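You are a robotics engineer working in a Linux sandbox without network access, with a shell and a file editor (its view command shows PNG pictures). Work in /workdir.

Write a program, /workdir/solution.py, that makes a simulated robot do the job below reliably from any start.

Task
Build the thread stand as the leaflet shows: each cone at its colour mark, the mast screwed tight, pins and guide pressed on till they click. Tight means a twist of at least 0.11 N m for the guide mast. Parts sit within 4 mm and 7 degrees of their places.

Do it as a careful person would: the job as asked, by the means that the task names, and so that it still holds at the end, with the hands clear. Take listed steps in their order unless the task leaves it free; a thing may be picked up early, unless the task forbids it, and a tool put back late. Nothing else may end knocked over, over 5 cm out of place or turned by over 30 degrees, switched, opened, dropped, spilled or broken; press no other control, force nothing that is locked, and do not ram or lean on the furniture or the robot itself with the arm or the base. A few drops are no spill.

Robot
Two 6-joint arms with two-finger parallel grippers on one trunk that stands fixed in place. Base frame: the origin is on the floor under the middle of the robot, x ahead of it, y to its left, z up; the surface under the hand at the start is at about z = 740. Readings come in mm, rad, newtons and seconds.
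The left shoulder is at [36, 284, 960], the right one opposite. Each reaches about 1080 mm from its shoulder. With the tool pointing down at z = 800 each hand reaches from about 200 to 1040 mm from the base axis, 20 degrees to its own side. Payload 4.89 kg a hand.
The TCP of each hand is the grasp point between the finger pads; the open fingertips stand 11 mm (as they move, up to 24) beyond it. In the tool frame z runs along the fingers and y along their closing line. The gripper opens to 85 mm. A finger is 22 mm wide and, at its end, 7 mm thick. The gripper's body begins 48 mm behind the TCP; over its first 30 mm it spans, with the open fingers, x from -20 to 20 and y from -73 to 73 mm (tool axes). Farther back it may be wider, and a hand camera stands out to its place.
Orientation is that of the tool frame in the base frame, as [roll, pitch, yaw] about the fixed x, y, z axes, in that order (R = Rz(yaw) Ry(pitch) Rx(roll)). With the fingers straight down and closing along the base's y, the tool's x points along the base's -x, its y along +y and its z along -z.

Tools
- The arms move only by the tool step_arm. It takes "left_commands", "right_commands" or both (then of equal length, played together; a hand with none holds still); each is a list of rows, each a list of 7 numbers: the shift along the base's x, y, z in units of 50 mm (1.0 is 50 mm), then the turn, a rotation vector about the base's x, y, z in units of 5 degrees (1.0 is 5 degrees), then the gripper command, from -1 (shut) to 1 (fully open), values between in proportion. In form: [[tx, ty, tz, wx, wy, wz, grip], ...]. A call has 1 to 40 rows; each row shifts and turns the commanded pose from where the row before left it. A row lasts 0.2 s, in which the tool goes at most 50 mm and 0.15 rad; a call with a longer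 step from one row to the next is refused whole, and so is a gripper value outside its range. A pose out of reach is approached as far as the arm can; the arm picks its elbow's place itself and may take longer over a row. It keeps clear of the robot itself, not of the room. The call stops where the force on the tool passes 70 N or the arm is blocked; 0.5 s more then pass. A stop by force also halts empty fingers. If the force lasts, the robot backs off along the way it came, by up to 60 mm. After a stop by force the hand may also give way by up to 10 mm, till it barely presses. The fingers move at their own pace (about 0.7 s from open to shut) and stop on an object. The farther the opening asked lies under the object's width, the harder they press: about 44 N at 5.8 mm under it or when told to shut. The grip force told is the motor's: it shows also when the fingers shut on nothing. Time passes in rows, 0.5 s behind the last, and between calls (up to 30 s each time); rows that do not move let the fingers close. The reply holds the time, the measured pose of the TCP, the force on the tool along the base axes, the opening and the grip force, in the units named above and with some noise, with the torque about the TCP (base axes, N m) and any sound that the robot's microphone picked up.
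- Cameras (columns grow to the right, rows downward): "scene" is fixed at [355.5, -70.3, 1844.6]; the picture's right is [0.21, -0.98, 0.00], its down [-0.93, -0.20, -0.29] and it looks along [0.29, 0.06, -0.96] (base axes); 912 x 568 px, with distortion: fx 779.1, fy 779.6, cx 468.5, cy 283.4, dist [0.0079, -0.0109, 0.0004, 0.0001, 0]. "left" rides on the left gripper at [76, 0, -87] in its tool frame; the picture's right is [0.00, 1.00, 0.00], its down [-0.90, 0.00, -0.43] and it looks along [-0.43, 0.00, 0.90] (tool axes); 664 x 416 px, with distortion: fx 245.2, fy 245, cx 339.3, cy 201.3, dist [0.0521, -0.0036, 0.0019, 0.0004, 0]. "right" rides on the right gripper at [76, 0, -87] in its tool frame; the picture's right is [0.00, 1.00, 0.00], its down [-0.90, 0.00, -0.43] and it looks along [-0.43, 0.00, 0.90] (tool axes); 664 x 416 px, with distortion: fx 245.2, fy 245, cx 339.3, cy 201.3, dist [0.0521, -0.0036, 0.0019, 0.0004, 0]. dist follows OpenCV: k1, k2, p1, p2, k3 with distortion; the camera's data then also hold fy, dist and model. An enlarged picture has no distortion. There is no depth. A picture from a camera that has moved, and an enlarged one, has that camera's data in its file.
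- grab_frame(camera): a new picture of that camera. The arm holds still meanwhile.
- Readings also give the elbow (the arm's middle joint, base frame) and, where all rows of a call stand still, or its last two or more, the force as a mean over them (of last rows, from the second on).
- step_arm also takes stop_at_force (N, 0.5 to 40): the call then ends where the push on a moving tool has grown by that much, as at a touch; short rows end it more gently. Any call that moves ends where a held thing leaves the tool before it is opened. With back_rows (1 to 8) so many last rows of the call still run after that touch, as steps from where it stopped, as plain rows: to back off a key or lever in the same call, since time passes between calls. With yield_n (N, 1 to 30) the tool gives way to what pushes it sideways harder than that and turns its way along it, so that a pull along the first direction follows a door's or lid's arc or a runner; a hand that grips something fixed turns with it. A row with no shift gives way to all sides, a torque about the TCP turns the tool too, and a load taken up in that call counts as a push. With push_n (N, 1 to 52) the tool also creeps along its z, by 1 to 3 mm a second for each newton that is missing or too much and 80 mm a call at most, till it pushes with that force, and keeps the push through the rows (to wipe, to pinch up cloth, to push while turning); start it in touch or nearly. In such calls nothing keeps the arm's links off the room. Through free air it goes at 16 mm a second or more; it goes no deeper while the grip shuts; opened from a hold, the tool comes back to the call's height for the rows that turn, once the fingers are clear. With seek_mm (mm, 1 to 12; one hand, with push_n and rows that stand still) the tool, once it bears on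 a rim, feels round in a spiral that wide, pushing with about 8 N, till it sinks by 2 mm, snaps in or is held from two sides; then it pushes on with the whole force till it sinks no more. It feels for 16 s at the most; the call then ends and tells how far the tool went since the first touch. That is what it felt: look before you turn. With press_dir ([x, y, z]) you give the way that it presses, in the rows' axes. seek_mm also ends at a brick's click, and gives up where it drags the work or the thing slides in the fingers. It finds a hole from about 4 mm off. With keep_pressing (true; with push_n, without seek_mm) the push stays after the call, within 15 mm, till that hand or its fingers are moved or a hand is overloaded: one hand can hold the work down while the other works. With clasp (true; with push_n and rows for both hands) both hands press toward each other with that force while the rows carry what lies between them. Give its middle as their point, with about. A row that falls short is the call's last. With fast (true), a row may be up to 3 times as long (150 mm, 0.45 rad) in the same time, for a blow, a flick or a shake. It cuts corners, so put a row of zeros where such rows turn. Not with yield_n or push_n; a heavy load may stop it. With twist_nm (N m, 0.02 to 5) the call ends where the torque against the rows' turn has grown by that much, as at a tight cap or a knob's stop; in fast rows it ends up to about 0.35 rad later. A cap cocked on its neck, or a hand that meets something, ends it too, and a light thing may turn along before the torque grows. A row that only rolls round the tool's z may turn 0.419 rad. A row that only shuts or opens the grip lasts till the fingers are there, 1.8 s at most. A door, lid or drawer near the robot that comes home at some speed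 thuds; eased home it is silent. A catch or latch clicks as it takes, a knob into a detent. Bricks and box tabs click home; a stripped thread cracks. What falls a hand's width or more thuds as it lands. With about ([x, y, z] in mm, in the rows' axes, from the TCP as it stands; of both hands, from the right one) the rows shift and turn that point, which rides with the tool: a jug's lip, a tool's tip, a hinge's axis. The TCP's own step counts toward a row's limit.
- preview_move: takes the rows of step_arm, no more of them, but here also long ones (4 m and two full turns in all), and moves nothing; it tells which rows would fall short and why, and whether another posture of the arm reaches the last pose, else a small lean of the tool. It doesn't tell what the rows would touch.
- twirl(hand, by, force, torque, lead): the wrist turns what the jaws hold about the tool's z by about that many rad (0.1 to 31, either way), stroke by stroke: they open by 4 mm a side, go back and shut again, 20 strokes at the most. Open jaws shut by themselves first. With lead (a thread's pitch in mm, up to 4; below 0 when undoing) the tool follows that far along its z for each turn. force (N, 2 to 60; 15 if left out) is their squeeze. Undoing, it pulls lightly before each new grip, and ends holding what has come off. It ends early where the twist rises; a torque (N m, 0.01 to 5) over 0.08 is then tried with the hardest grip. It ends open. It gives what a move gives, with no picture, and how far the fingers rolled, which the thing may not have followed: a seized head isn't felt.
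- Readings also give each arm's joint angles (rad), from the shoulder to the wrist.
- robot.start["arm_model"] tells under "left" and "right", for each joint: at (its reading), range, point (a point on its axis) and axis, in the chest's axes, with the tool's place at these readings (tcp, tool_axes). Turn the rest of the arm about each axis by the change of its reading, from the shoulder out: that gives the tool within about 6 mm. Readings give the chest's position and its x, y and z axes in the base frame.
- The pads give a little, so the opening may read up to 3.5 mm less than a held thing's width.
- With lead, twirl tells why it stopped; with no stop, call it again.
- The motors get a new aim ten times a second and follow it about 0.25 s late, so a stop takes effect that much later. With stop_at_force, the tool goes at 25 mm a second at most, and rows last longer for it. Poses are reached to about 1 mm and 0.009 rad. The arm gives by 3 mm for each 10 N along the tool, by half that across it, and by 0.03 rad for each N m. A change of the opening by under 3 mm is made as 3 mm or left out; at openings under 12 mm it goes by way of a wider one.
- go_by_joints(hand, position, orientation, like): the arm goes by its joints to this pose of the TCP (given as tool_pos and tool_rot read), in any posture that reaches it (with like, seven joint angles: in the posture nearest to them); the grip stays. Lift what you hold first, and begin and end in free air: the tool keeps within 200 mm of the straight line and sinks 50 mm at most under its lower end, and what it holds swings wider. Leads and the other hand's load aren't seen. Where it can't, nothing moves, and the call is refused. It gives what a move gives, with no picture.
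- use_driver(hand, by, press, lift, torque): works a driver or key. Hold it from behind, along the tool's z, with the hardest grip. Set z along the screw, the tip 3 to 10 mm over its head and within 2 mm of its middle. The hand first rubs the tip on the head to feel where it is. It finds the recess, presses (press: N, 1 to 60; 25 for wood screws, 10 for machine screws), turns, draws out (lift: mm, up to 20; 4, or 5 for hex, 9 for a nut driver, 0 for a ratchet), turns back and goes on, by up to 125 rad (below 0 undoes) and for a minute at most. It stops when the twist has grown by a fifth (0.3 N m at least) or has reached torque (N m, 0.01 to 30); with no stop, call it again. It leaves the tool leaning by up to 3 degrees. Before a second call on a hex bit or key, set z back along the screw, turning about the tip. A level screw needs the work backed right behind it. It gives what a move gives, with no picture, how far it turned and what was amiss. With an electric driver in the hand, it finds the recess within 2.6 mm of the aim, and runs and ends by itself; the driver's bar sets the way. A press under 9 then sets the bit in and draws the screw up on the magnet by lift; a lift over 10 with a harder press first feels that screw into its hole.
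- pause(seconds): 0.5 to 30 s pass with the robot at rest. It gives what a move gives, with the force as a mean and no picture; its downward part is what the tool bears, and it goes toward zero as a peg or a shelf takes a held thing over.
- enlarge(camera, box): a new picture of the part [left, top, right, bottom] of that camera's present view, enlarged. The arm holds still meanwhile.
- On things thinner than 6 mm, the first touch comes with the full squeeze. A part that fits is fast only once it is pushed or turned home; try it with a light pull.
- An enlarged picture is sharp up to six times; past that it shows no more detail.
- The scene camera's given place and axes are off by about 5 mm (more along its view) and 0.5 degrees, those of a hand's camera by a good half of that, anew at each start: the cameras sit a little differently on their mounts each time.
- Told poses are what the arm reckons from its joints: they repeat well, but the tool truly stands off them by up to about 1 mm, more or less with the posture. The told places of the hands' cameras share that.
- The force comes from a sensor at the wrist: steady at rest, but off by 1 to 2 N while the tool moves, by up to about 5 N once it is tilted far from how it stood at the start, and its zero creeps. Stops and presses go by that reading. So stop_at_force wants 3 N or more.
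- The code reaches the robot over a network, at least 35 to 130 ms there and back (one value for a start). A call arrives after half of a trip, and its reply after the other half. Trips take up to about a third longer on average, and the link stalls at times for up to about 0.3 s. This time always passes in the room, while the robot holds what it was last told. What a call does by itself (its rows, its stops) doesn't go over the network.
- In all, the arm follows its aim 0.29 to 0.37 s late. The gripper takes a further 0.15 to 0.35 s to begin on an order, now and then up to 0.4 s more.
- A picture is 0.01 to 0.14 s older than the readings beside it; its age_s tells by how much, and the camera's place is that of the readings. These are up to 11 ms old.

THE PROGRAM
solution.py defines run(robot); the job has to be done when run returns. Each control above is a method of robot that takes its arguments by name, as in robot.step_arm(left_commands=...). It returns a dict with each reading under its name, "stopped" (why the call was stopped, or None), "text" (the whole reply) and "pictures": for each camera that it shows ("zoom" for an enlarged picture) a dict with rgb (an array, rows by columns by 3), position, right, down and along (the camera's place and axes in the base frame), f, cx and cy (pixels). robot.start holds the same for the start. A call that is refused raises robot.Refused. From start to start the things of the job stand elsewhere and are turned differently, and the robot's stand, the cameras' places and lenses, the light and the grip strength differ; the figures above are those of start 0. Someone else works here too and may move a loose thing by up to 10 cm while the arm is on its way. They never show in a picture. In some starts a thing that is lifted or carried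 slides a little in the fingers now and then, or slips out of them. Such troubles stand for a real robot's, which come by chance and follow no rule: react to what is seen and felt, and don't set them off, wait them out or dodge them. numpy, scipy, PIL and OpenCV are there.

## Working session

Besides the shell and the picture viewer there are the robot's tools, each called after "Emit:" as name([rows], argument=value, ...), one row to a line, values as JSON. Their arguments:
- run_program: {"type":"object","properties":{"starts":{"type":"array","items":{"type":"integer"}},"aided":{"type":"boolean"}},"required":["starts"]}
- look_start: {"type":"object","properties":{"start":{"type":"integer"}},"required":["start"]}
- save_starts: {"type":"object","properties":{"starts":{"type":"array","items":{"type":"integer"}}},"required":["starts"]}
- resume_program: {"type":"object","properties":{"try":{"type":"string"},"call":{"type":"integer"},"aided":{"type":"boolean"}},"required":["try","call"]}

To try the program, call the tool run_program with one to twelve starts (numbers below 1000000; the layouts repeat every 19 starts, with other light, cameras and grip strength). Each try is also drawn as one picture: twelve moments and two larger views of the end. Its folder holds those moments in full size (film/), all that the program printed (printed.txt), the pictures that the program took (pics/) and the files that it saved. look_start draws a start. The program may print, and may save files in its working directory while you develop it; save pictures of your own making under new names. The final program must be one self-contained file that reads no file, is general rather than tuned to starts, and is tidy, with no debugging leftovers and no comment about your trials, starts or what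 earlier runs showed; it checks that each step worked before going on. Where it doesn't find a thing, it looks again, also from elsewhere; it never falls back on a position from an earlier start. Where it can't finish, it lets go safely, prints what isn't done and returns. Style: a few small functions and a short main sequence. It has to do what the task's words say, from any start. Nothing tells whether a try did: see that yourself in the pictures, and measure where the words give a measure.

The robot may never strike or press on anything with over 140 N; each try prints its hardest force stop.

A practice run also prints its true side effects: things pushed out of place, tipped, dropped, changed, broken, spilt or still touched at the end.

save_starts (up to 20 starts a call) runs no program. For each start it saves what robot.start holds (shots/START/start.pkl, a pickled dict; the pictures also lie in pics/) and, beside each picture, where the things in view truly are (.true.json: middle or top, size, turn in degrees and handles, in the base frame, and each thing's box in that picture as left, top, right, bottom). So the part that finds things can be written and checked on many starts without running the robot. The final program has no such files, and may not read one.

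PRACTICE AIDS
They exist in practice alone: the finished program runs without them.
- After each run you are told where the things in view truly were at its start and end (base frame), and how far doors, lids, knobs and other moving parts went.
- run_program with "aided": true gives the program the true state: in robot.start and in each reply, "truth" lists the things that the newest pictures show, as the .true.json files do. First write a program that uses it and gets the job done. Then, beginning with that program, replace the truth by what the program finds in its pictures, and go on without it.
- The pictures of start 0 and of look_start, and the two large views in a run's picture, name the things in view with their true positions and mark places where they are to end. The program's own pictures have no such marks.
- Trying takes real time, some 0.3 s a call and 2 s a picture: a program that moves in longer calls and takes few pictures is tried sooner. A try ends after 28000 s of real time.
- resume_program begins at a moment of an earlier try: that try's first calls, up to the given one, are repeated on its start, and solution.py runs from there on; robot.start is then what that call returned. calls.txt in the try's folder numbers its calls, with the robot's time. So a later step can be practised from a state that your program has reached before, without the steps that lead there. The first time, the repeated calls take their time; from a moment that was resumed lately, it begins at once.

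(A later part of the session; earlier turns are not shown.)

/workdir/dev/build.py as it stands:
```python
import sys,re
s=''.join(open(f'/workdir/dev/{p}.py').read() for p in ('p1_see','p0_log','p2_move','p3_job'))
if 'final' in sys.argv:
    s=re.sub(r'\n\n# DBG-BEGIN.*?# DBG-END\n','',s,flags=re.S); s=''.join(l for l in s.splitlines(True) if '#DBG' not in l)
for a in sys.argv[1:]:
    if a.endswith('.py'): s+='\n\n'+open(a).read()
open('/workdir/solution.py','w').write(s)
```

```bash
cd /workdir/dev && cat p3_job.py
```

```text
# ---------------------------------------------------------------- the bench

COUNTS = {"dish": 3, "pad": 3, "holder": 3, "cone": 3, "guide": 1, "rack": 1, "leaflet": 1}
SURVEY = [(-90, 350), (40, 350), (190, 350), (190, 0), (-50, 0), (-90, -350), (40, -350), (190, -350)]


def viewpoints(spot, distances, yaws, tilts):
    """Poses from which the hand's camera has the spot in the clear upper part of its picture."""
    poses = np.array([[0, 0, distance, yaw, tilt, 0] for distance in distances for yaw in yaws for tilt in tilts], float)
    poses[:, :3] = spot - rotation(poses).apply(HAND_CAMERA + poses[:, 2:3] * [-0.17, 0, 0.985])
    return poses


class Bench:
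    """What is known to stand on the table, and the arms' ways among it."""

    def __init__(self, robot):
        self.arms = Arm(robot, "left"), Arm(robot, "right")
        self.plate, self.things, self.fitted, self.marks = None, [], [], []
        self.racked = [Thing("pin", np.array(place, float)) for place in RACK_PINS] + [Thing("mast", np.array(RACK_MAST, float))]
        self.mapped = False

    def loose(self, kind=None, colour=""):
        racked = [Thing(part.kind, rack.at(part.place), rack.rot, shown=(30, 999))
                  for rack in self.things if rack.kind == "rack" for part in self.racked]
        return [thing for thing in self.things + racked if kind in (None, thing.kind) and colour in ("", thing.colour)]

    def correct(self, thing, seen):
        """Takes a closer sight of a thing over, for the rack too if it stands in that."""
        owner = thing if thing in self.things else self.loose("rack")[0]
        owner.place = owner.place + seen.place - thing.place

    def forget(self, thing):
        racks = [rack for rack in self.things if rack.kind == "rack"]
        self.racked = [part for part in self.racked if not racks or apart(racks[0].at(part.place), thing.place) > 20]
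        self.things = [other for other in self.things if other.kind != thing.kind or apart(other.place, thing.place) > 25]

    def rest(self, arm):
        return np.array([400, arm.sign * max(350, 420 + arm.sign * self.plate.place[1] if self.plate else 0), 1100, 0, 0, 0])

    def blocks(self, arm, but=None):
        """All that this arm has to keep off while the other one rests, but for that thing and what it rests on."""
        boxes = [box for thing in self.loose() + self.fitted for box in thing.boxes
                 if not but or thing.kind == "rack" or thing.lying != but.lying or apart(thing.place, but.place) > 20]
        if self.plate:
            boxes += self.plate.boxes[bool(but and but.floor == PLATE_Z):]
        if not self.mapped:
            boxes.append([0, 0, 0, 2000, 2000, 0, 950])
        return boxes + [[*self.rest(self.arms[arm.side == "left"])[:2], 0, 0, 0, 110, 2000]]

    def park(self, arm):
        if abs(arm.pose - self.rest(arm)).max() > 10:
            self.travel(arm, self.rest(arm), alone=True)

    def travel(self, arm, goal, alone=False):
        """Takes the hand and its load to the goal by the best of some ways over and round what stands there."""
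        if not alone:
            self.park(self.arms[arm.side == "left"])
        blocks = self.blocks(arm)
        for _ in range(6):
            start, ways = arm.pose, []
            for height, back in [(0, 0), *product(range(880, 1121, 40), (0, 70, 140))]:
                ends = np.array([start, goal], float)
                inward = arm.base[:2] - ends[:, :2]
                ends[:, :2] += back * inward / np.linalg.norm(inward, axis=1, keepdims=True)
                ends[:, 2] = np.maximum(ends[:, 2], height)
                if height and height < min(start[2], goal[2]):
                    continue
                poses = waypoints(start, [*ends, goal], 25, 12)
                gaps = arm.room(poses, blocks, loaded=True)
                risk = (np.maximum(30 - gaps, 0) ** 2).sum() / 2
                ways.append((risk + np.linalg.norm(np.diff(poses[:, :3], axis=0), axis=1).sum(), gaps[1:].min(initial=30), ends))
                if risk < 50:
                    break
            _, gap, ends = min(ways, key=lambda way: way[0])
            log("way", ends[0] - start, goal, round(gap)) if gap < 12 else None  #DBG
            if gap < min(0, arm.room(start, blocks, loaded=True)[0] - 1):
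                raise Trouble("no clear way")
            stopped = arm.follow([*ends, goal])
            if not stopped:
                return
            if "left the tool" not in stopped:
                raise Trouble(stopped)
            check_hold(arm)
        raise Trouble("the arm keeps stopping")

    def look_at(self, arm, spot, distances, yaws, tilts):
        """A view of the spot from the first of the viewpoints that is clear and within reach, if there is one."""
        poses = viewpoints(spot, distances, yaws, tilts)
        poses = poses[arm.room(poses, self.blocks(arm)) > 25]
        if len(poses):
            self.travel(arm, poses[0])
            return arm.look()

    def notice(self, view):
        """Brings the list of loose things up to date with a view."""
        x, y = self.plate.place[:2]
        for thing in [thing for thing in self.things if thing.kind not in ("leaflet", "pin", "mast")]:
            _, _, _, width, radius, height = max(BULK[thing.kind], key=lambda box: box[5])
            if np.mean(view.paint_at(thing.at(ring([0.6 * (width + radius)], height))) == MAT) > 0.75:
                log("gone", thing.kind, thing.place)  #DBG
                self.things.remove(thing)
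        for kind, count in COUNTS.items():
            if sum(thing.kind == kind for thing in self.fitted) == count or kind == "leaflet" and self.loose(kind):
                continue
            for thing in find(view, kind, (x + (150 if kind == "leaflet" else -230), x + 360, y - 610, y + 610)):
                if kind == "cone":
                    thing.colour = colour_at([view], thing.at(ring([17], 60)))
                on_plate = (abs(self.plate.rot.inv().apply(thing.place - self.plate.at([18, 0, 0]))[:2]) < [80, 150]).all()
                done = thing.colour and thing.colour in [other.colour for other in self.fitted]
                if thing.score > (0.75 if count == 1 else 0.62) and not on_plate and not done:
                    same = [other for other in self.things if (other.kind, other.colour) == (kind, thing.colour)
                            and apart(other.place, thing.place) < (130 if count == 1 or thing.colour else 30)]
                    log("new", kind, thing.colour, thing.place, round(thing.score, 2)) if self.mapped and not any(apart(o.place, thing.place) < 20 for o in same) else None  #DBG
                    if not any(apart(other.place, thing.place) < 30 and other.score > thing.score + 0.1 for other in same):
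                        self.things = [other for other in self.things if other not in same] + [thing]
                    if count == 1:
                        break

    def missing(self):
        return [kind for kind, count in COUNTS.items() if sum(t.kind == kind for t in self.things + self.fitted) < count]

    def survey(self, yaw=0):
        """Looks over the whole table from above."""
        for dx, dy in SURVEY:
            view = self.look_at(self.arms[dy < 0], self.plate.at([dx, dy, 0]), (365, 400), [yaw], (0, 8, 16, 24))
            if view:
                self.notice(view)
        log("survey", self.missing(), [(t.kind[0] + t.colour[:1], *np.int32(t.place[:2]).tolist()) for t in self.things])  #DBG

    def find_plate(self):
        for arm, spot in product(self.arms, ((700, 0), (580, 0), (820, 0), (700, 200), (700, -200))):
            view = self.look_at(arm, np.r_[spot, TABLE_Z], (400, 440), [0], (0, 10, 20))
            plates = find(view, "plate", (300, 1100, -500, 500)) if view else []
            if plates and plates[0].score > 0.7:
                self.plate = plates[0]
                return
        raise Trouble("the base plate is not to be seen")

    def calibrate(self, arm):
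        """Finds from views of the plate how the hand's camera sits, and reads the colour marks."""
        views = [self.look_at(arm, self.plate.at([-20, 0, 21]), (235, 275, 315), [yaw], range(tilt, 33, 8))
                 for yaw, tilt in ((70, 0), (0, 24), (0, -16), (-70, 0))]
        views = [view for view in views if view]
        arm.mount, yaw = calibrate(views, self.plate)
        self.plate.rot = turn(yaw)
        self.marks = [colour_at(views, self.plate.at(mark + ring([2, 4], 0))) for mark in MARKS]
        for view in views:
            self.notice(view)


# ---------------------------------------------------------------- taking and fitting a part

@dataclass
class Part:
    heights: tuple  # where above its underside the jaws may take it, the best first
    depth: float  # how far beyond the TCP that point lies
    wide: float  # the opening that goes round it
    shut: float  # the opening asked for to hold it
    width: float  # the opening read while it is held
    socket: str  # what it goes into or onto
    seat: float  # how high above the plate its underside ends


PARTS = {
    "pin": Part((76, 90), 5, 36, 0, 12, "hole", -14.5),
    "dish": Part((5,), 17, 78, 0, 58, "pin", 0),
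    "pad": Part((4.5,), 19, 72, 41, 42, "pin", 3.5),
    "holder": Part((25,), 15, 66, 0, 39, "pin", 11.5),
    "mast": Part((150, 165), 5, 40, 0, 14, "stud", 0.8),
    "cone": Part((86,), 12, 72, 0, 45, "pin", 12),
    "guide": Part((16,), 12, 50, 0, 26, "mast", 172.8),
}
SOCKET_TOPS = {"hole": 0, "stud": 8, "pin": 105, "mast": 190}
YAWS = np.arange(-195, 196, 15.0)
TILTS = (0, 8, 16, 24, 32)
TAPS = [(0, 0), (1, 0), (-1, 0), (0, 1), (0, -1), (1, 1), (-1, -1), (1, -1), (-1, 1), (2, 0), (-2, 0)]


@dataclass
class Site:
    """Where a part goes: the socket as last seen, and the part as it is to end."""
    socket: Thing
    home: Thing

    @property
    def entry(self):
        return self.socket.at(UP * SOCKET_TOPS[self.socket.kind])

    @property
    def release(self):
        """How low the part's underside is taken; flat rings slide the rest, as the palm would meet the pin."""
        return max(self.home.place[2], self.entry[2] - (58 if self.home.kind in ("dish", "pad") else 99))


def site_of(bench, kind, station):
    part = PARTS[kind]
    foot = bench.plate.at(STUD if kind in ("mast", "guide") else HOLES[station])
    sockets = [thing for thing in bench.fitted if thing.kind == part.socket and apart(thing.place, foot) < 20]
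    return Site((sockets + [Thing(part.socket, foot)])[0],
                Thing(kind, foot + UP * part.seat, bench.plate.rot, colour=bench.marks[station] if kind == "cone" else ""))


def grasps(thing, height, tilt, yaws):
    """The poses that have the thing between the jaws, with the fingertips just off the table."""
    part = PARTS[thing.kind]
    poses = np.array([[0, 0, 0, yaw, tilt, 0] for yaw in yaws], float)
    poses[:, :3] = thing.at(UP * height) - rotation(poses).apply(UP * part.depth)
    corner = fingertip(part.width) * np.cos(np.radians(tilt)) + 11 * np.sin(np.radians(abs(tilt)))
    poses[:, 2] = np.maximum(poses[:, 2], thing.floor + 2 + corner)
    return poses


def hovering(thing, poses):
    """The poses over these grasps at which the fingers are clear of the thing."""
    return raised(poses, max(60, thing.top + 38 - poses[..., 2].min()))


def carrying(held, place, yaws):
    """The poses with these yaws that stand the held thing upright at the place."""
    upright = held.rot.inv()
    yaw, pitch, roll = (upright * DOWN).as_euler("ZYX", degrees=True)
    offsets = spun([-upright.apply(held.place)], np.subtract(yaws, yaw))[:, 0]
    return np.c_[place + offsets, yaws, np.tile([-pitch, roll], (len(yaws), 1))]


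def peeking(held, site, yaws):
    """Poses just over the site from which the camera sees the socket past the held thing."""
    poses = carrying(held, site.entry + UP * 22, yaws)
    poses[:, :3] += spun([[BULK[held.kind][0][4] + 4, 24 * (held.kind == "guide"), 0]], yaws)[:, 0]
    return poses


def best_approach(bench, arm, held, site):
    """The merit of the best yaw for taking the held thing to the site, and that yaw."""
    yaws = YAWS
    if held.kind == "guide":
        yaws = np.array([site.home.yaw + (held.rot.inv() * DOWN).as_euler("ZYX", degrees=True)[0]])
    room = arm.room(carrying(held, np.r_[site.entry[:2], site.release], yaws), bench.blocks(arm, site.socket), PARTS[held.kind].wide)
    merits = np.where(arm.links(raised(peeking(held, site, yaws), 8))[1] & (room > 2), np.minimum(room, 20), -100) - 0.03 * abs(yaws)
    return merits.max(), yaws[merits.argmax()]


def best_grasp(bench, thing, site, arms):
    """The arm and the pose that take the thing with the most room, both here and at its site."""
    part, options = PARTS[thing.kind], []
    for arm, height, tilt in product(arms, part.heights, TILTS):
        yaws = YAWS
        if thing.kind == "guide":
            yaws = thing.yaw + np.add.outer([-360, 0, 360], [-20, -10, 0, 10, 20]).ravel()
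        cost = 0.25 * tilt + 0.3 * (height - part.heights[0]) + 3 * (abs(arm.pose - bench.rest(arm)).max() < 10)
        if options and 40 - cost < max(option[0] for option in options):
            continue
        poses = grasps(thing, height, tilt, yaws)
        room = arm.room(poses, bench.blocks(arm, thing), part.wide)
        merits = np.where(arm.links(raised(hovering(thing, poses), 4))[1] & (room > 2), np.minimum(room, 20), -100)
        merits -= 0.015 * abs(yaws) + 0.015 * abs(yaws - arm.pose[3]) + 0.2 * abs(wrapped(yaws - thing.yaw)) * (thing.kind == "guide")
        for best in np.argsort(-merits)[:5 if thing.kind == "guide" else 1]:
            to_tool = rotation(poses[best]).inv()
            held = Thing(thing.kind, to_tool.apply(thing.place - poses[best, :3]), to_tool * thing.rot)
            options.append((merits[best] + best_approach(bench, arm, held, site)[0] - cost, arm, poses[best]))
    merit, arm, pose = max(options, key=lambda option: option[0])
    log("grasp", thing.kind, arm.side, pose, round(merit))  #DBG
    if merit < -50:
        raise Trouble(f"no arm can take the {thing.kind} to its place")
    return arm, pose


def check_hold(arm):
    if abs(arm.reading("opening") - PARTS[arm.held.kind].width) > 5 or arm.reading("grip_force") < 1:
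        kind, arm.held = arm.held.kind, None
        raise Trouble(f"the {kind} is not in the jaws")


def come_over(bench, site):
    """Brings a hand over a part for the site, going after it if it has been moved; returns arm, grasp and part."""
    kind, colour = site.home.kind, site.home.colour
    near, arms = bench.plate.place if kind != "pin" else None, bench.arms
    for yaw in (0, 35, 0, -35, 0):
        if not bench.loose(kind, colour):
            bench.survey(yaw)
            continue
        thing = min(bench.loose(kind, colour), key=lambda thing: 0 if near is None else apart(thing.place, near) - 300 * thing.score)
        arm, pose = best_grasp(bench, thing, site, arms)
        arm.jaws = PARTS[kind].wide
        bench.travel(arm, hovering(thing, pose))
        bench.notice(arm.look())
        near = thing.place
        again = [other for other in bench.loose(kind, colour) if apart(other.place, near) < 15]
        if again:
            seen = fit([arm.zoom(again[0], 18)], again[0], [5, 5, 0, 0, 0, 2.5 * (kind == "guide")])
            log("seen", seen.place, seen.place - near, (seen.rot * again[0].rot.inv()).as_rotvec(degrees=True), round(seen.score, 2))  #DBG
            height = pose[2] + rotation(pose).apply(UP * PARTS[kind].depth)[2] - seen.place[2]
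            pose = grasps(seen, height, pose[4], [pose[3] + wrapped(seen.yaw - thing.yaw) * (kind == "guide")])[0]
            if seen.score < 0.3:
                bench.forget(seen) if again[0] in bench.things else bench.survey(yaw)
                continue
            bench.correct(again[0], seen)
            if apart(seen.place, near) < 7 and arm.room(pose, bench.blocks(arm, seen))[0] > 1:
                return arm, pose, seen
    raise Trouble(f"no {colour} {kind} is to be found")


def pick(bench, site):
    """Takes a part for the site and lifts it; returns the arm that holds it."""
    arm, pose, thing = come_over(bench, site)
    part = PARTS[thing.kind]
    arm.follow([raised(pose, max(0, thing.top + 30 - pose[2]))])
    arm.follow([pose], step=8, stop_at_force=8)
    seen = fit([arm.zoom(thing)], thing, [1.2, 1.2, 0, 0, 0, 0])
    log("low", arm.pose - pose, seen.place - thing.place, round(seen.score, 2))  #DBG
    if abs(arm.place - pose[:3]).max() > 3 or seen.score < 0.25:
        raise Trouble(f"the {thing.kind} is not between the jaws")
    arm.grip(part.shut)
    arm.load = seen
    arm.held.place[1] = 0
    bench.forget(seen)
    arm.shift(UP * 30, step=10)
    arm.shift(UP * 25)
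    check_hold(arm)
    return arm


def measure_load(arm, height_known=False):
    """Measures where the held thing sits in the jaws, allowing for its having slid."""
    check_hold(arm)
    part, load, scale, axes = PARTS[arm.held.kind], arm.load, np.ones(3), turn(arm.pose[3])
    if load.kind == "pad":
        load.rot = load.rot * turn((load.rot.inv() * arm.rot * DOWN).as_euler("ZYX", degrees=True)[0])
        scale[1] = (part.shut + 2) / 51
    views, spread = [arm.zoom(load, 16)], np.array([1, 0.8, 4, 0.4, 2, 2 * (load.kind == "guide")])
    seen = fit(views, load, spread, axes, part.heights[0], scale)
    slid = abs(seen.place[2] - load.place[2]) > 2 and not height_known
    first = seen  #DBG
    if load.kind in ("pin", "mast"):
        views.append(arm.zoom(replace(seen, shown=(-1, 40)), 6))
    seen = fit(views, load, spread * [1, 1, 1 if slid else 0.03, 1, 1, 1], axes, part.heights[0], scale)
    log("held", *[f"{axes.inv().apply(f.place - load.place)}{axes.inv().apply((f.rot * load.rot.inv()).as_rotvec(degrees=True))} {f.score:.2f} |" for f in (first, seen)], "FAR" * bool(slid))  #DBG
    if seen.score > 0.25:
        arm.load = seen


def aim(arm, place):
    """Brings the held thing's underside to the place, as closely as the arm can be set."""
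    for _ in range(3):
        miss = place - arm.load.place
        if np.hypot(*miss[:2]) < 0.6 and abs(miss[2]) < 1.5:
            return
        arm.shift(miss)


def tap(arm, site, offset):
    """Lowers the held part gently at this offset from the socket, as long as it sinks; returns whether it went in."""
    aim(arm, site.entry + turn(arm.pose[3]).apply([*offset, 3]))
    log("   aimed", turn(arm.pose[3]).inv().apply(arm.load.place - site.entry))  #DBG
    for least in (0.8, 1.8, 2.8):
        arm.shift(UP * (site.entry[2] - 5 - arm.load.place[2]), step=1, stop_at_force=3 if arm.held.kind == "pad" else 6)
        log("tap", offset, turn(arm.pose[3]).inv().apply(arm.load.place - site.entry), arm.reading("ft_force"))  #DBG
        check_hold(arm)
        load = arm.load
        depth = site.entry[2] - load.place[2]
        if depth > (1.4 if load.kind == "mast" else 2.8):
            return True
        if depth < least:
            break
    load.place[2] = np.clip(load.place[2], site.entry[2] - 2, site.entry[2])
    arm.load = load
    arm.shift(UP * 4)
    return False


def enter(bench, arm, site):
    """Starts the held part into or onto its socket: it aims by eye, and taps round that aim if the part is stopped."""
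    for count in (1, 5, len(TAPS)):
        yaws = [best_approach(bench, arm, arm.held, site)[1]]
        bench.travel(arm, peeking(arm.held, site, yaws)[0])
        arm.idle_force = arm.reading("ft_force")[2]
        socket = site.socket.upper(25) if site.socket.kind in BULK else site.socket
        socket = fit([arm.zoom(socket, 10)], socket, [2.5 if socket.kind == "pin" else 0.8] * 2 + [0] * 4)
        log("socket", socket.place - site.socket.place, round(socket.score, 2))  #DBG
        if socket.score > 0.4:
            site.socket = replace(site.socket, place=socket.place)
        measure_load(arm, height_known=count == 5)
        if arm.held.kind == "guide":
            yaws = [best_approach(bench, arm, arm.held, site)[1]]
        arm.follow([carrying(arm.held, site.entry + UP * height, yaws)[0] for height in (18, 3)])
        if any(tap(arm, site, offset) for offset in TAPS[:count]):
            return
        arm.shift(UP * 15)
    raise Trouble(f"the {arm.held.kind} does not go on")


def ease(arm):
    """Takes the push off the held thing."""
    for _ in range(5):
        if abs(arm.push) > 2.5:
            arm.shift(UP * 0.35 * arm.push, step=5)
            log("   ease", arm.push, arm.place[2])  #DBG


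def is_fast(arm):
    """Whether the held thing stays where it is under a light pull."""
    height = arm.place[2]
    fast = bool(arm.shift(UP * 4, step=0.5, stop_at_force=3.5))
    log("pull", fast, arm.place[2] - height, arm.push)  #DBG
    arm.shift(UP * (height - arm.place[2]))
    return fast


def press_home(arm, site):
    for force in (32, 38, 42):
        arm.play(np.zeros((8, 6)), push_n=force, press_dir=[0, 0, -1])
        log("press", arm.load.place - site.home.place, arm.reply.get("heard"), arm.reading("ft_force"))  #DBG
        clicked = "snap" in str(arm.reply.get("heard"))
        ease(arm)
        if clicked or is_fast(arm):
            return
    raise Trouble(f"the {site.home.kind} does not click home")


def slide_down(arm, site):
    """Takes a ring down its pin, ending on the hole's axis even if the pin leans."""
    if arm.held.kind == "pad":
        arm.grip(44.2)
    goal = np.r_[site.home.place[:2], site.release]
    for _ in range(3):
        if arm.load.place[2] > goal[2] + 1.5:
            stopped = arm.shift(goal - arm.load.place, step=5, stop_at_force=7)
            log("slid", arm.load.place - goal, arm.reading("ft_force"), arm.reading("opening"), (stopped or "")[:20])  #DBG


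def catch_thread(arm):
    for _ in range(4):
        about = (arm.load.place - arm.place).tolist()
        arm.play([[0, 0, 0, 0, 0, -7.5]] * 8, push_n=6, press_dir=[0, 0, -1], about=about)
        log("catch", arm.load.place, arm.push)  #DBG
        ease(arm)
        if is_fast(arm):
            return
    raise Trouble("the mast does not catch its thread")


def let_go(arm, top):
    """Opens the jaws and raises the fingers over the height top."""
    arm.grip(PARTS[arm.held.kind].wide)
    arm.held = None
    arm.shift(UP * max(10, top + 42 - arm.place[2]), step=25)


def tighten(bench, mast):
    """Takes the mast from straight above and turns it till it resists with well over the twist asked for."""
    poses = {arm: grasps(mast, 154, 0, [0])[0] for arm in bench.arms}
    arm = min(bench.arms, key=lambda arm: apart(arm.base, mast.place) + 500 * (not arm.links(poses[arm][None])[1][0]) + 100 * (arm.place[0] < 450))
    arm.jaws = 40
    bench.travel(arm, grasps(mast, 154, 16, [0])[0] + [0, 0, 70, 0, 0, 0])
    seen = fit([arm.zoom(mast)], mast, [0.3, 0.3, 1.5, 0.5, 0.5, 0])
    log("mast", arm.side, seen.place - mast.place, seen.rot.as_rotvec(degrees=True), round(seen.score, 2))  #DBG
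    arm.follow([grasps(seen, 154, 16, [0])[0], grasps(seen, 154, 0, [0])[0]], step=10)
    tight = 0
    for _ in range(8):
        arm.reply = arm.robot.twirl(hand=arm.side, by=10, force=30, torque=0.16, lead=1.25)
        log("twirl", arm.pose, arm.reply["stopped"], arm.reply.get("fingers rolled"), arm.reading("wrist_torque"))  #DBG
        tight = tight + 1 if "twist" in (arm.reply["stopped"] or "") else 0
        if tight == 2:
            break
    arm.grip(40)
    arm.follow([grasps(seen, 154, 0, [0])[0], raised(grasps(seen, 154, 16, [0])[0], 70)], step=25)
    if tight < 2:
        raise Trouble("the mast does not come tight")
    return arm


def sight(arm, site):
    """The part as the hand's camera sees it at or near its home, or None if it does not show there."""
    home, kind = site.home, site.home.kind
    home, lean = (home.upper(80), 1.2) if kind == "pin" else (home, 0)
    view = arm.zoom(home, 14)
    seen = fit([view], home, [1.5, 1.5, 2, lean, lean, 2 * (kind == "guide")])
    points, colours = {"pad": (ring([12, 20], 8), FELT), "holder": (ring([10, 12], 40), PALE),
                       "cone": (ring([17], 99), COLOURS.get(home.colour))}.get(kind, (None, None))
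    share = np.mean(arm.look().paint_at(seen.at(points)) & colours > 0) if colours else 1
    log("CONFIRM", kind, seen.place - site.home.place, (seen.rot * site.home.rot.inv()).as_rotvec(degrees=True), round(seen.score, 2), round(share, 2))  #DBG
    return seen if seen.score > 0.35 and share > 0.3 else None


def install(bench, site):
    kind = site.home.kind
    arm = pick(bench, site)
    enter(bench, arm, site)
    if kind in ("pin", "guide"):
        press_home(arm, site)
    elif kind == "mast":
        catch_thread(arm)
    else:
        slide_down(arm, site)
    let_go(arm, max(site.entry[2], site.home.top))
    if kind == "mast":
        bench.fitted.append(site.home)
        arm = tighten(bench, Thing("mast", site.home.place + UP * 5))
        bench.fitted.pop()
    sight(arm, site)
    bench.fitted.append(site.home)


def set_down(bench, arm):
    """Stands the held thing on a free spot of the table."""
    arm.shift(UP * np.clip(900 - arm.load.place[2], 0, 120), step=10, stop_at_force=15)
    spots = bench.plate.at(grid(range(-190, 151, 34), range(-510, 511, 34), [4]))
    poses = carrying(arm.held, 0, [arm.pose[3]]) + np.c_[spots, 0 * spots]
    room = arm.room(poses, bench.blocks(arm), PARTS[arm.held.kind].wide, loaded=True)
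    best = np.argmax(10 * np.minimum(room, 35) - np.linalg.norm(spots - arm.load.place, axis=1))
    bench.travel(arm, raised(poses[best], 20))
    arm.shift(UP * -32, step=2, stop_at_force=4)
    load = arm.load
    let_go(arm, load.top)
    bench.things.append(Thing(load.kind, np.r_[load.place[:2], TABLE_Z], turn(load.yaw), 0.7, load.colour))


def give_up_load(bench):
    """Empties and raises the hands."""
    for arm in bench.arms:
        if arm.held:
            set_down(bench, arm)
        elif arm.place[2] < 900:
            arm.grip(max(arm.jaws, 50))
            arm.shift(UP * 60)


STEPS = [*product(["pin", "dish", "pad", "holder"], range(3)), ("mast", 1), *product(["cone"], range(3)), ("guide", 1)]


def prepare(bench):
    bench.find_plate()
    for yaw in (0, 35, -35):
        if bench.missing():
            bench.survey(yaw)
    bench.mapped = True
    for arm in bench.arms[::-1]:
        bench.calibrate(arm)
    log("marks", bench.marks, bench.plate.place)  #DBG


def run(robot):
    bench, steps = Bench(robot), list(STEPS)
    log_start(bench)  #DBG
    try:
        prepare(bench)
        failures = 0
        while steps:
            try:
                log("==", steps[0])  #DBG
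                install(bench, site_of(bench, *steps[0]))
                steps, failures = steps[1:], 0
            except Trouble as trouble:
                log("TROUBLE", trouble)  #DBG
                failures += 1
                give_up_load(bench)
                if failures == 3:
                    raise
                bench.survey()
    except (Trouble, robot.Refused) as trouble:
        print(f"Stopped: {trouble}. Not done: " + ", ".join(kind for kind, _ in steps))
    for arm in bench.arms:
        bench.park(arm)
    log_end()  #DBG
```

```bash
cd /workdir/dev && python3 build.py x2.py && tail -5 ../solution.py && cat ed.py sm.py | head -80
```

```text
                        b = np.int32(np.clip(np.r_[u - [1.6 * k, k], u + [1.6 * k, k]], 0, [664, 416] * 2)).tolist()
                        zs.append((t["name"], c, robot.enlarge(camera=arm.side, box=b)["pictures"]["zoom"]))
                out.append(dict(pic=r["pictures"][arm.side], truth=r["truth"], place=arm.place, rot=arm.rot.as_quat(), opening=v.opening, mount=arm.mount, zooms=zs))
    pickle.dump(dict(views=out, plate=bench.plate.place, known=[(t.kind, t.place, t.yaw) for t in bench.things + bench.fitted if t.kind in ("rack", "leaflet", "pin")]), open("drops.pkl", "wb"))
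    log_end()
class Ed:
    def __init__(s,f): s.f=f; s.s=open(f).read()
    def rep(s,a,b):
        assert s.s.count(a)==1,(s.s.count(a),a); s.s=s.s.replace(a,b)
    def fn(s,name,new):
        a=s.s.index(f'\ndef {name}(')+1; b=s.s.find('\n\n\n',a)
        s.s=s.s[:a]+new.strip('\n')+(s.s[b:] if b>0 else '\n') if new else s.s[:a]+s.s[b+3:]
    def meth(s,name,new):
        a=s.s.index(f'\n    def {name}(')+1; b=min(x for x in (s.s.find('\n\n    def ',a),s.s.find('\n\n    @',a),s.s.find('\n\n\n',a),len(s.s)) if x>0)
        s.s=s.s[:a]+new.strip('\n')+s.s[b:]
    def save(s): open(s.f,'w').write(s.s)
"""compact summary of runs: python3 dev/sm.py 014 [start]"""
import sys,glob,re
for d in sorted(glob.glob(f'/workdir/runs/{sys.argv[1]}_start{sys.argv[2] if len(sys.argv)>2 else "*"}')):
    L=open(d+'/log.txt').read().splitlines(); out=[]; cur=None
    for l in L:
        t=l[:6].strip(); b=l[7:].strip()
        if b.startswith('=='): cur=[b.split("'")[1][:3],0,'']; out.append(cur)
        elif cur is None: continue
        elif b.startswith('tap'): cur[1]+=1
        elif b.startswith('held') and 'FAR' in b: cur[2]+='F'
        elif b.startswith('TROUBLE'): cur[2]+=f'<{t} {b[8:]}>'
        elif b.startswith('survey'): cur[2]+='S'
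        elif b.startswith('new') : cur[2]+='n'
        elif b.startswith('gone') : cur[2]+='g'
        elif b.startswith('pull') : cur[2]+='p'
        elif b.startswith('way') and int(b.split()[-1])<4: cur[2]+='w'
        elif b.startswith('reply') and 'snap' not in b: cur[2]+=f'<{t} {b[6:50]}>'
    print(d.split('/')[-1],L[-1][:6],' '.join(f'{k}{n}{x}' for k,n,x in out))
```

Emit:
run_program(starts=[0,3,7,9,10,15], aided=true)

```text
start 0: the program crashed; ended at 243 s after 163 calls; force stops 0; side effects: none; picture: runs/016_start0/film.png
truly, at the start (base frame, mm): spool dish middle [577.0, 143.0, 745.0], turned -148.0 degrees; felt pad middle [806.0, -91.0, 744.0], turned 76.0 degrees; cone holder middle [634.0, -332.0, 760.0], turned -92.0 degrees; yellow thread cone middle [730.0, -286.0, 795.0], turned -30.0 degrees; spool dish middle [519.0, 32.0, 745.0], turned -31.0 degrees; felt pad middle [560.0, 271.0, 744.0], turned -52.0 degrees; cone holder middle [776.0, -545.0, 760.0], turned -90.0 degrees; red thread cone middle [744.0, -380.0, 795.0], turned -16.0 degrees; spool dish middle [856.0, 284.0, 745.0], turned -34.0 degrees; felt pad middle [729.0, 307.0, 744.0], turned -164.0 degrees; cone holder middle [881.0, -425.0, 760.0], turned 4.0 degrees; blue thread cone middle [822.0, -240.0, 795.0], turned 87.0 degrees; spool pin middle [810.0, 182.0, 798.0], turned -89.0 degrees; spool pin middle [811.0, 134.0, 798.0], turned -89.0 degrees; spool pin middle [812.0, 86.0, 798.0], turned -89.0 degrees; guide mast middle [813.0, 32.0, 841.0], turned -89.0 degrees
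truly, at the end (base frame, mm): spool dish middle [577.0, 143.0, 745.0], turned -148.0 degrees; felt pad middle [806.0, -91.0, 744.0], turned 76.0 degrees; cone holder middle [619.0, -69.0, 781.0], turned -95.0 degrees; yellow thread cone middle [718.0, -202.0, 816.0], turned -25.0 degrees; spool dish middle [519.0, 32.0, 745.0], turned -31.0 degrees; felt pad middle [560.0, 271.0, 744.0], turned -52.0 degrees; cone holder middle [664.0, -541.0, 758.0], turned -3.0 degrees; red thread cone middle [744.0, -380.0, 795.0], turned -16.0 degrees; spool dish middle [856.0, 284.0, 745.0], turned -34.0 degrees; felt pad middle [729.0, 307.0, 744.0], turned -164.0 degrees; cone holder middle [778.0, -189.0, 758.0], turned -19.0 degrees; blue thread cone middle [845.0, -250.0, 795.0], turned 91.0 degrees; spool pin middle [655.0, -180.0, 799.0], turned -30.0 degrees; spool pin middle [630.0, 6.0, 767.0], turned -64.0 degrees; spool pin middle [792.0, 97.0, 818.0], turned -77.0 degrees; guide mast middle [839.0, -84.0, 780.0], turned 93.0 degrees
Traceback (most recent call last):
  File "solution.py", line 1215, in run
    if bench.look_at(arm, bench.plate.at([dx, dy, 0]), (365, 400), [yaw], (0, 8, 16, 24)):
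       ~~~~~~~~~~~~~^^^^^^^^^^^^^^^^^^^^^^^^^^^^^^^^^^^^^^^^^^^^^^^^^^^^^^^^^^^^^^^^^^^^^
  File "solution.py", line 717, in look_at
    self.travel(arm, poses[0])
    ~~~~~~~~~~~^^^^^^^^^^^^^^^
  File "solution.py", line 703, in travel
    raise Trouble("no clear way")
<run_path>.Trouble: no clear way

start 3: the program ran to its end; ended at 353 s after 254 calls; force stops 0; side effects: none; picture: runs/016_start3/film.png
truly, at the start (base frame, mm): spool dish middle [804.0, 70.0, 745.0], turned -84.0 degrees; felt pad middle [503.0, 28.0, 744.0], turned 100.0 degrees; cone holder middle [652.0, -434.0, 760.0], turned -105.0 degrees; yellow thread cone middle [829.0, -159.0, 795.0], turned -104.0 degrees; spool dish middle [749.0, 543.0, 745.0], turned -80.0 degrees; felt pad middle [585.0, 436.0, 744.0], turned -177.0 degrees; cone holder middle [829.0, -65.0, 760.0], turned -125.0 degrees; red thread cone middle [832.0, -245.0, 795.0], turned -15.0 degrees; spool dish middle [506.0, 262.0, 745.0], turned 113.0 degrees; felt pad middle [648.0, 302.0, 744.0], turned -93.0 degrees; cone holder middle [786.0, -394.0, 760.0], turned 176.0 degrees; blue thread cone middle [733.0, -169.0, 795.0], turned 179.0 degrees; spool pin middle [736.0, 406.0, 798.0], turned -91.0 degrees; spool pin middle [736.0, 358.0, 798.0], turned -91.0 degrees; spool pin middle [735.0, 310.0, 798.0], turned -91.0 degrees; guide mast middle [734.0, 256.0, 841.0], turned -91.0 degrees
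truly, at the end (base frame, mm): spool dish middle [687.0, 158.0, 766.0], turned -84.0 degrees; felt pad middle [512.0, 30.0, 744.0], turned 107.0 degrees; cone holder middle [677.0, -157.0, 758.0], turned 5.0 degrees; yellow thread cone middle [748.0, -114.0, 764.0], turned 118.0 degrees; spool dish middle [749.0, 543.0, 745.0], turned -80.0 degrees; felt pad middle [606.0, 442.0, 744.0], turned -165.0 degrees; cone holder middle [788.0, 24.0, 760.0], turned -124.0 degrees; red thread cone middle [832.0, -245.0, 795.0], turned -15.0 degrees; spool dish middle [509.0, 324.0, 745.0], turned 105.0 degrees; felt pad middle [649.0, 304.0, 744.0], turned -92.0 degrees; cone holder middle [666.0, -299.0, 758.0], turned 139.0 degrees; blue thread cone middle [769.0, -251.0, 765.0], turned -19.0 degrees; spool pin middle [655.0, -30.0, 799.0], turned -31.0 degrees; spool pin middle [616.0, 224.0, 746.0], turned -54.0 degrees; spool pin middle [503.0, 373.0, 746.0], turned -106.0 degrees; guide mast middle [734.0, 130.0, 770.0], turned 6.0 degrees

start 7: the program ran to its end; ended at 339 s after 253 calls; force stops 1, the hardest at 70 N; side effects: none; picture: runs/016_start7/film.png
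truly, at the start (base frame, mm): spool dish middle [640.0, 225.0, 745.0], turned 35.0 degrees; felt pad middle [758.0, 377.0, 744.0], turned 73.0 degrees; cone holder middle [495.0, -208.0, 760.0], turned 28.0 degrees; yellow thread cone middle [826.0, -348.0, 795.0], turned 2.0 degrees; spool dish middle [620.0, 133.0, 745.0], turned 73.0 degrees; felt pad middle [487.0, -29.0, 744.0], turned 96.0 degrees; cone holder middle [644.0, -402.0, 760.0], turned -26.0 degrees; red thread cone middle [903.0, -462.0, 795.0], turned -20.0 degrees; spool dish middle [505.0, 366.0, 745.0], turned 114.0 degrees; felt pad middle [481.0, 84.0, 744.0], turned 69.0 degrees; cone holder middle [663.0, -274.0, 760.0], turned 109.0 degrees; blue thread cone middle [734.0, -369.0, 795.0], turned 7.0 degrees; spool pin middle [797.0, 294.0, 798.0], turned -81.0 degrees; spool pin middle [804.0, 247.0, 798.0], turned -81.0 degrees; spool pin middle [811.0, 199.0, 798.0], turned -81.0 degrees; guide mast middle [820.0, 146.0, 841.0], turned -81.0 degrees
truly, at the end (base frame, mm): spool dish middle [664.0, -50.0, 766.0], turned -18.0 degrees; felt pad middle [758.0, 377.0, 744.0], turned 73.0 degrees; cone holder middle [512.0, -210.0, 760.0], turned 26.0 degrees; yellow thread cone middle [843.0, -181.0, 765.0], turned -165.0 degrees; spool dish middle [634.0, 147.0, 745.0], turned 64.0 degrees; felt pad middle [620.0, -71.0, 770.0], turned 116.0 degrees; cone holder middle [640.0, -276.0, 758.0], turned 28.0 degrees; red thread cone middle [903.0, -462.0, 795.0], turned -20.0 degrees; spool dish middle [505.0, 366.0, 745.0], turned 114.0 degrees; felt pad middle [481.0, 84.0, 744.0], turned 69.0 degrees; cone holder middle [705.0, -308.0, 758.0], turned -125.0 degrees; blue thread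 cone middle [695.0, -184.0, 816.0], turned 9.0 degrees; spool pin middle [655.0, -85.0, 799.0], turned -20.0 degrees; spool pin middle [627.0, 71.0, 746.0], turned -71.0 degrees; spool pin middle [565.0, -176.0, 746.0], turned -173.0 degrees; guide mast middle [772.0, -51.0, 749.0], turned -6.0 degrees

start 9: the program ran to its end; ended at 340 s after 252 calls; force stops 0; side effects: none; picture: runs/016_start9/film.png
truly, at the start (base frame, mm): spool dish middle [868.0, -31.0, 745.0], turned 167.0 degrees; felt pad middle [623.0, 62.0, 744.0], turned 22.0 degrees; cone holder middle [742.0, -344.0, 760.0], turned -55.0 degrees; yellow thread cone middle [858.0, -391.0, 795.0], turned -117.0 degrees; spool dish middle [758.0, 309.0, 745.0], turned -93.0 degrees; felt pad middle [574.0, -49.0, 744.0], turned 121.0 degrees; cone holder middle [570.0, -169.0, 760.0], turned -6.0 degrees; red thread cone middle [941.0, -519.0, 795.0], turned 67.0 degrees; spool dish middle [601.0, 160.0, 745.0], turned -178.0 degrees; felt pad middle [642.0, 365.0, 744.0], turned 70.0 degrees; cone holder middle [820.0, -473.0, 760.0], turned -104.0 degrees; blue thread cone middle [855.0, -272.0, 795.0], turned 83.0 degrees; spool pin middle [823.0, 234.0, 798.0], turned -91.0 degrees; spool pin middle [822.0, 186.0, 798.0], turned -91.0 degrees; spool pin middle [821.0, 138.0, 798.0], turned -91.0 degrees; guide mast middle [820.0, 84.0, 841.0], turned -91.0 degrees
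truly, at the end (base frame, mm): spool dish middle [741.0, -46.0, 766.0], turned 162.0 degrees; felt pad middle [623.0, 62.0, 744.0], turned 22.0 degrees; cone holder middle [732.0, -201.0, 781.0], turned -64.0 degrees; yellow thread cone middle [523.0, -83.0, 765.0], turned 28.0 degrees; spool dish middle [758.0, 309.0, 745.0], turned -93.0 degrees; felt pad middle [688.0, -104.0, 780.0], turned 106.0 degrees; cone holder middle [745.0, -47.0, 785.0], turned -11.0 degrees; red thread cone middle [941.0, -519.0, 795.0], turned 67.0 degrees; spool dish middle [693.0, -103.0, 775.0], turned -168.0 degrees; felt pad middle [642.0, 365.0, 744.0], turned 70.0 degrees; cone holder middle [715.0, -242.0, 781.0], turned 9.0 degrees; blue thread cone middle [886.0, -224.0, 764.0], turned -151.0 degrees; spool pin middle [706.0, -135.0, 799.0], turned -31.0 degrees; spool pin middle [717.0, 127.0, 746.0], turned -27.0 degrees; spool pin middle [697.0, -121.0, 767.0], turned 160.0 degrees; guide mast middle [865.0, -133.0, 749.0], turned 38.0 degrees

start 10: the program ran to its end; ended at 364 s after 260 calls; force stops 0; side effects: stand holder on the floor; picture: runs/016_start10/film.png
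truly, at the start (base frame, mm): spool dish middle [563.0, -21.0, 745.0], turned 40.0 degrees; felt pad middle [573.0, 81.0, 744.0], turned 171.0 degrees; cone holder middle [586.0, -482.0, 760.0], turned -99.0 degrees; yellow thread cone middle [785.0, -349.0, 795.0], turned -94.0 degrees; spool dish middle [558.0, 418.0, 745.0], turned -136.0 degrees; felt pad middle [751.0, 469.0, 744.0], turned -102.0 degrees; cone holder middle [765.0, -452.0, 760.0], turned -24.0 degrees; red thread cone middle [853.0, -447.0, 795.0], turned -80.0 degrees; spool dish middle [743.0, 289.0, 745.0], turned 98.0 degrees; felt pad middle [510.0, 209.0, 744.0], turned 118.0 degrees; cone holder middle [830.0, -262.0, 760.0], turned 71.0 degrees; blue thread cone middle [735.0, -212.0, 795.0], turned -89.0 degrees; spool pin middle [867.0, 408.0, 798.0], turned -97.0 degrees; spool pin middle [861.0, 360.0, 798.0], turned -97.0 degrees; spool pin middle [856.0, 313.0, 798.0], turned -97.0 degrees; guide mast middle [850.0, 259.0, 841.0], turned -97.0 degrees
truly, at the end (base frame, mm): spool dish middle [897.0, 26.0, 745.0], turned 62.0 degrees; felt pad middle [620.0, 50.0, 744.0], turned 159.0 degrees; cone holder middle [659.0, -151.0, 758.0], turned -118.0 degrees; yellow thread cone middle [781.0, 56.0, 785.0], turned -82.0 degrees; spool dish middle [558.0, 418.0, 745.0], turned -136.0 degrees; felt pad middle [751.0, 469.0, 744.0], turned -102.0 degrees; red thread cone middle [853.0, -447.0, 795.0], turned -80.0 degrees; spool dish middle [738.0, 101.0, 766.0], turned 90.0 degrees; felt pad middle [510.0, 209.0, 744.0], turned 118.0 degrees; cone holder middle [702.0, 53.0, 781.0], turned 80.0 degrees; blue thread cone middle [739.0, -81.0, 816.0], turned -88.0 degrees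; spool pin middle [705.0, 110.0, 800.0], turned -21.0 degrees; spool pin middle [879.0, 287.0, 772.0], turned -164.0 degrees; spool pin middle [644.0, -78.0, 765.0], turned 104.0 degrees; guide mast middle [827.0, -8.0, 749.0], turned 14.0 degrees; thread guide middle [694.0, -20.0, 768.0], turned -12.0 degrees

start 15: the program ran to its end; ended at 340 s after 262 calls; force stops 0; side effects: none; picture: runs/016_start15/film.png
truly, at the start (base frame, mm): spool dish middle [591.0, -116.0, 745.0], turned -13.0 degrees; felt pad middle [605.0, 357.0, 744.0], turned -168.0 degrees; cone holder middle [840.0, 36.0, 760.0], turned 70.0 degrees; yellow thread cone middle [916.0, -321.0, 795.0], turned -147.0 degrees; spool dish middle [857.0, 126.0, 745.0], turned -97.0 degrees; felt pad middle [675.0, 261.0, 744.0], turned 130.0 degrees; cone holder middle [677.0, -307.0, 760.0], turned -4.0 degrees; red thread cone middle [793.0, -251.0, 795.0], turned 101.0 degrees; spool dish middle [680.0, 459.0, 745.0], turned 95.0 degrees; felt pad middle [585.0, 463.0, 744.0], turned -109.0 degrees; cone holder middle [702.0, -377.0, 760.0], turned 106.0 degrees; blue thread cone middle [860.0, -143.0, 795.0], turned -118.0 degrees; spool pin middle [774.0, 367.0, 798.0], turned -66.0 degrees; spool pin middle [793.0, 323.0, 798.0], turned -66.0 degrees; spool pin middle [813.0, 279.0, 798.0], turned -66.0 degrees; guide mast middle [835.0, 230.0, 841.0], turned -66.0 degrees
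truly, at the end (base frame, mm): spool dish middle [735.0, -80.0, 766.0], turned -21.0 degrees; felt pad middle [605.0, 357.0, 744.0], turned -168.0 degrees; cone holder middle [781.0, 180.0, 758.0], turned -157.0 degrees; yellow thread cone middle [836.0, -50.0, 765.0], turned -166.0 degrees; spool dish middle [738.0, 108.0, 766.0], turned -132.0 degrees; felt pad middle [675.0, 260.0, 744.0], turned 127.0 degrees; cone holder middle [683.0, -336.0, 760.0], turned -39.0 degrees; red thread cone middle [793.0, -251.0, 795.0], turned 101.0 degrees; spool dish middle [680.0, 459.0, 745.0], turned 95.0 degrees; felt pad middle [585.0, 463.0, 744.0], turned -109.0 degrees; cone holder middle [702.0, -378.0, 760.0], turned 91.0 degrees; blue thread cone middle [736.0, -79.0, 826.0], turned -116.0 degrees; spool pin middle [705.0, 15.0, 799.0], turned -21.0 degrees; spool pin middle [578.0, 150.0, 746.0], turned -5.0 degrees; spool pin middle [665.0, -23.0, 767.0], turned -12.0 degrees; guide mast middle [859.0, 1.0, 749.0], turned 30.0 degrees
```

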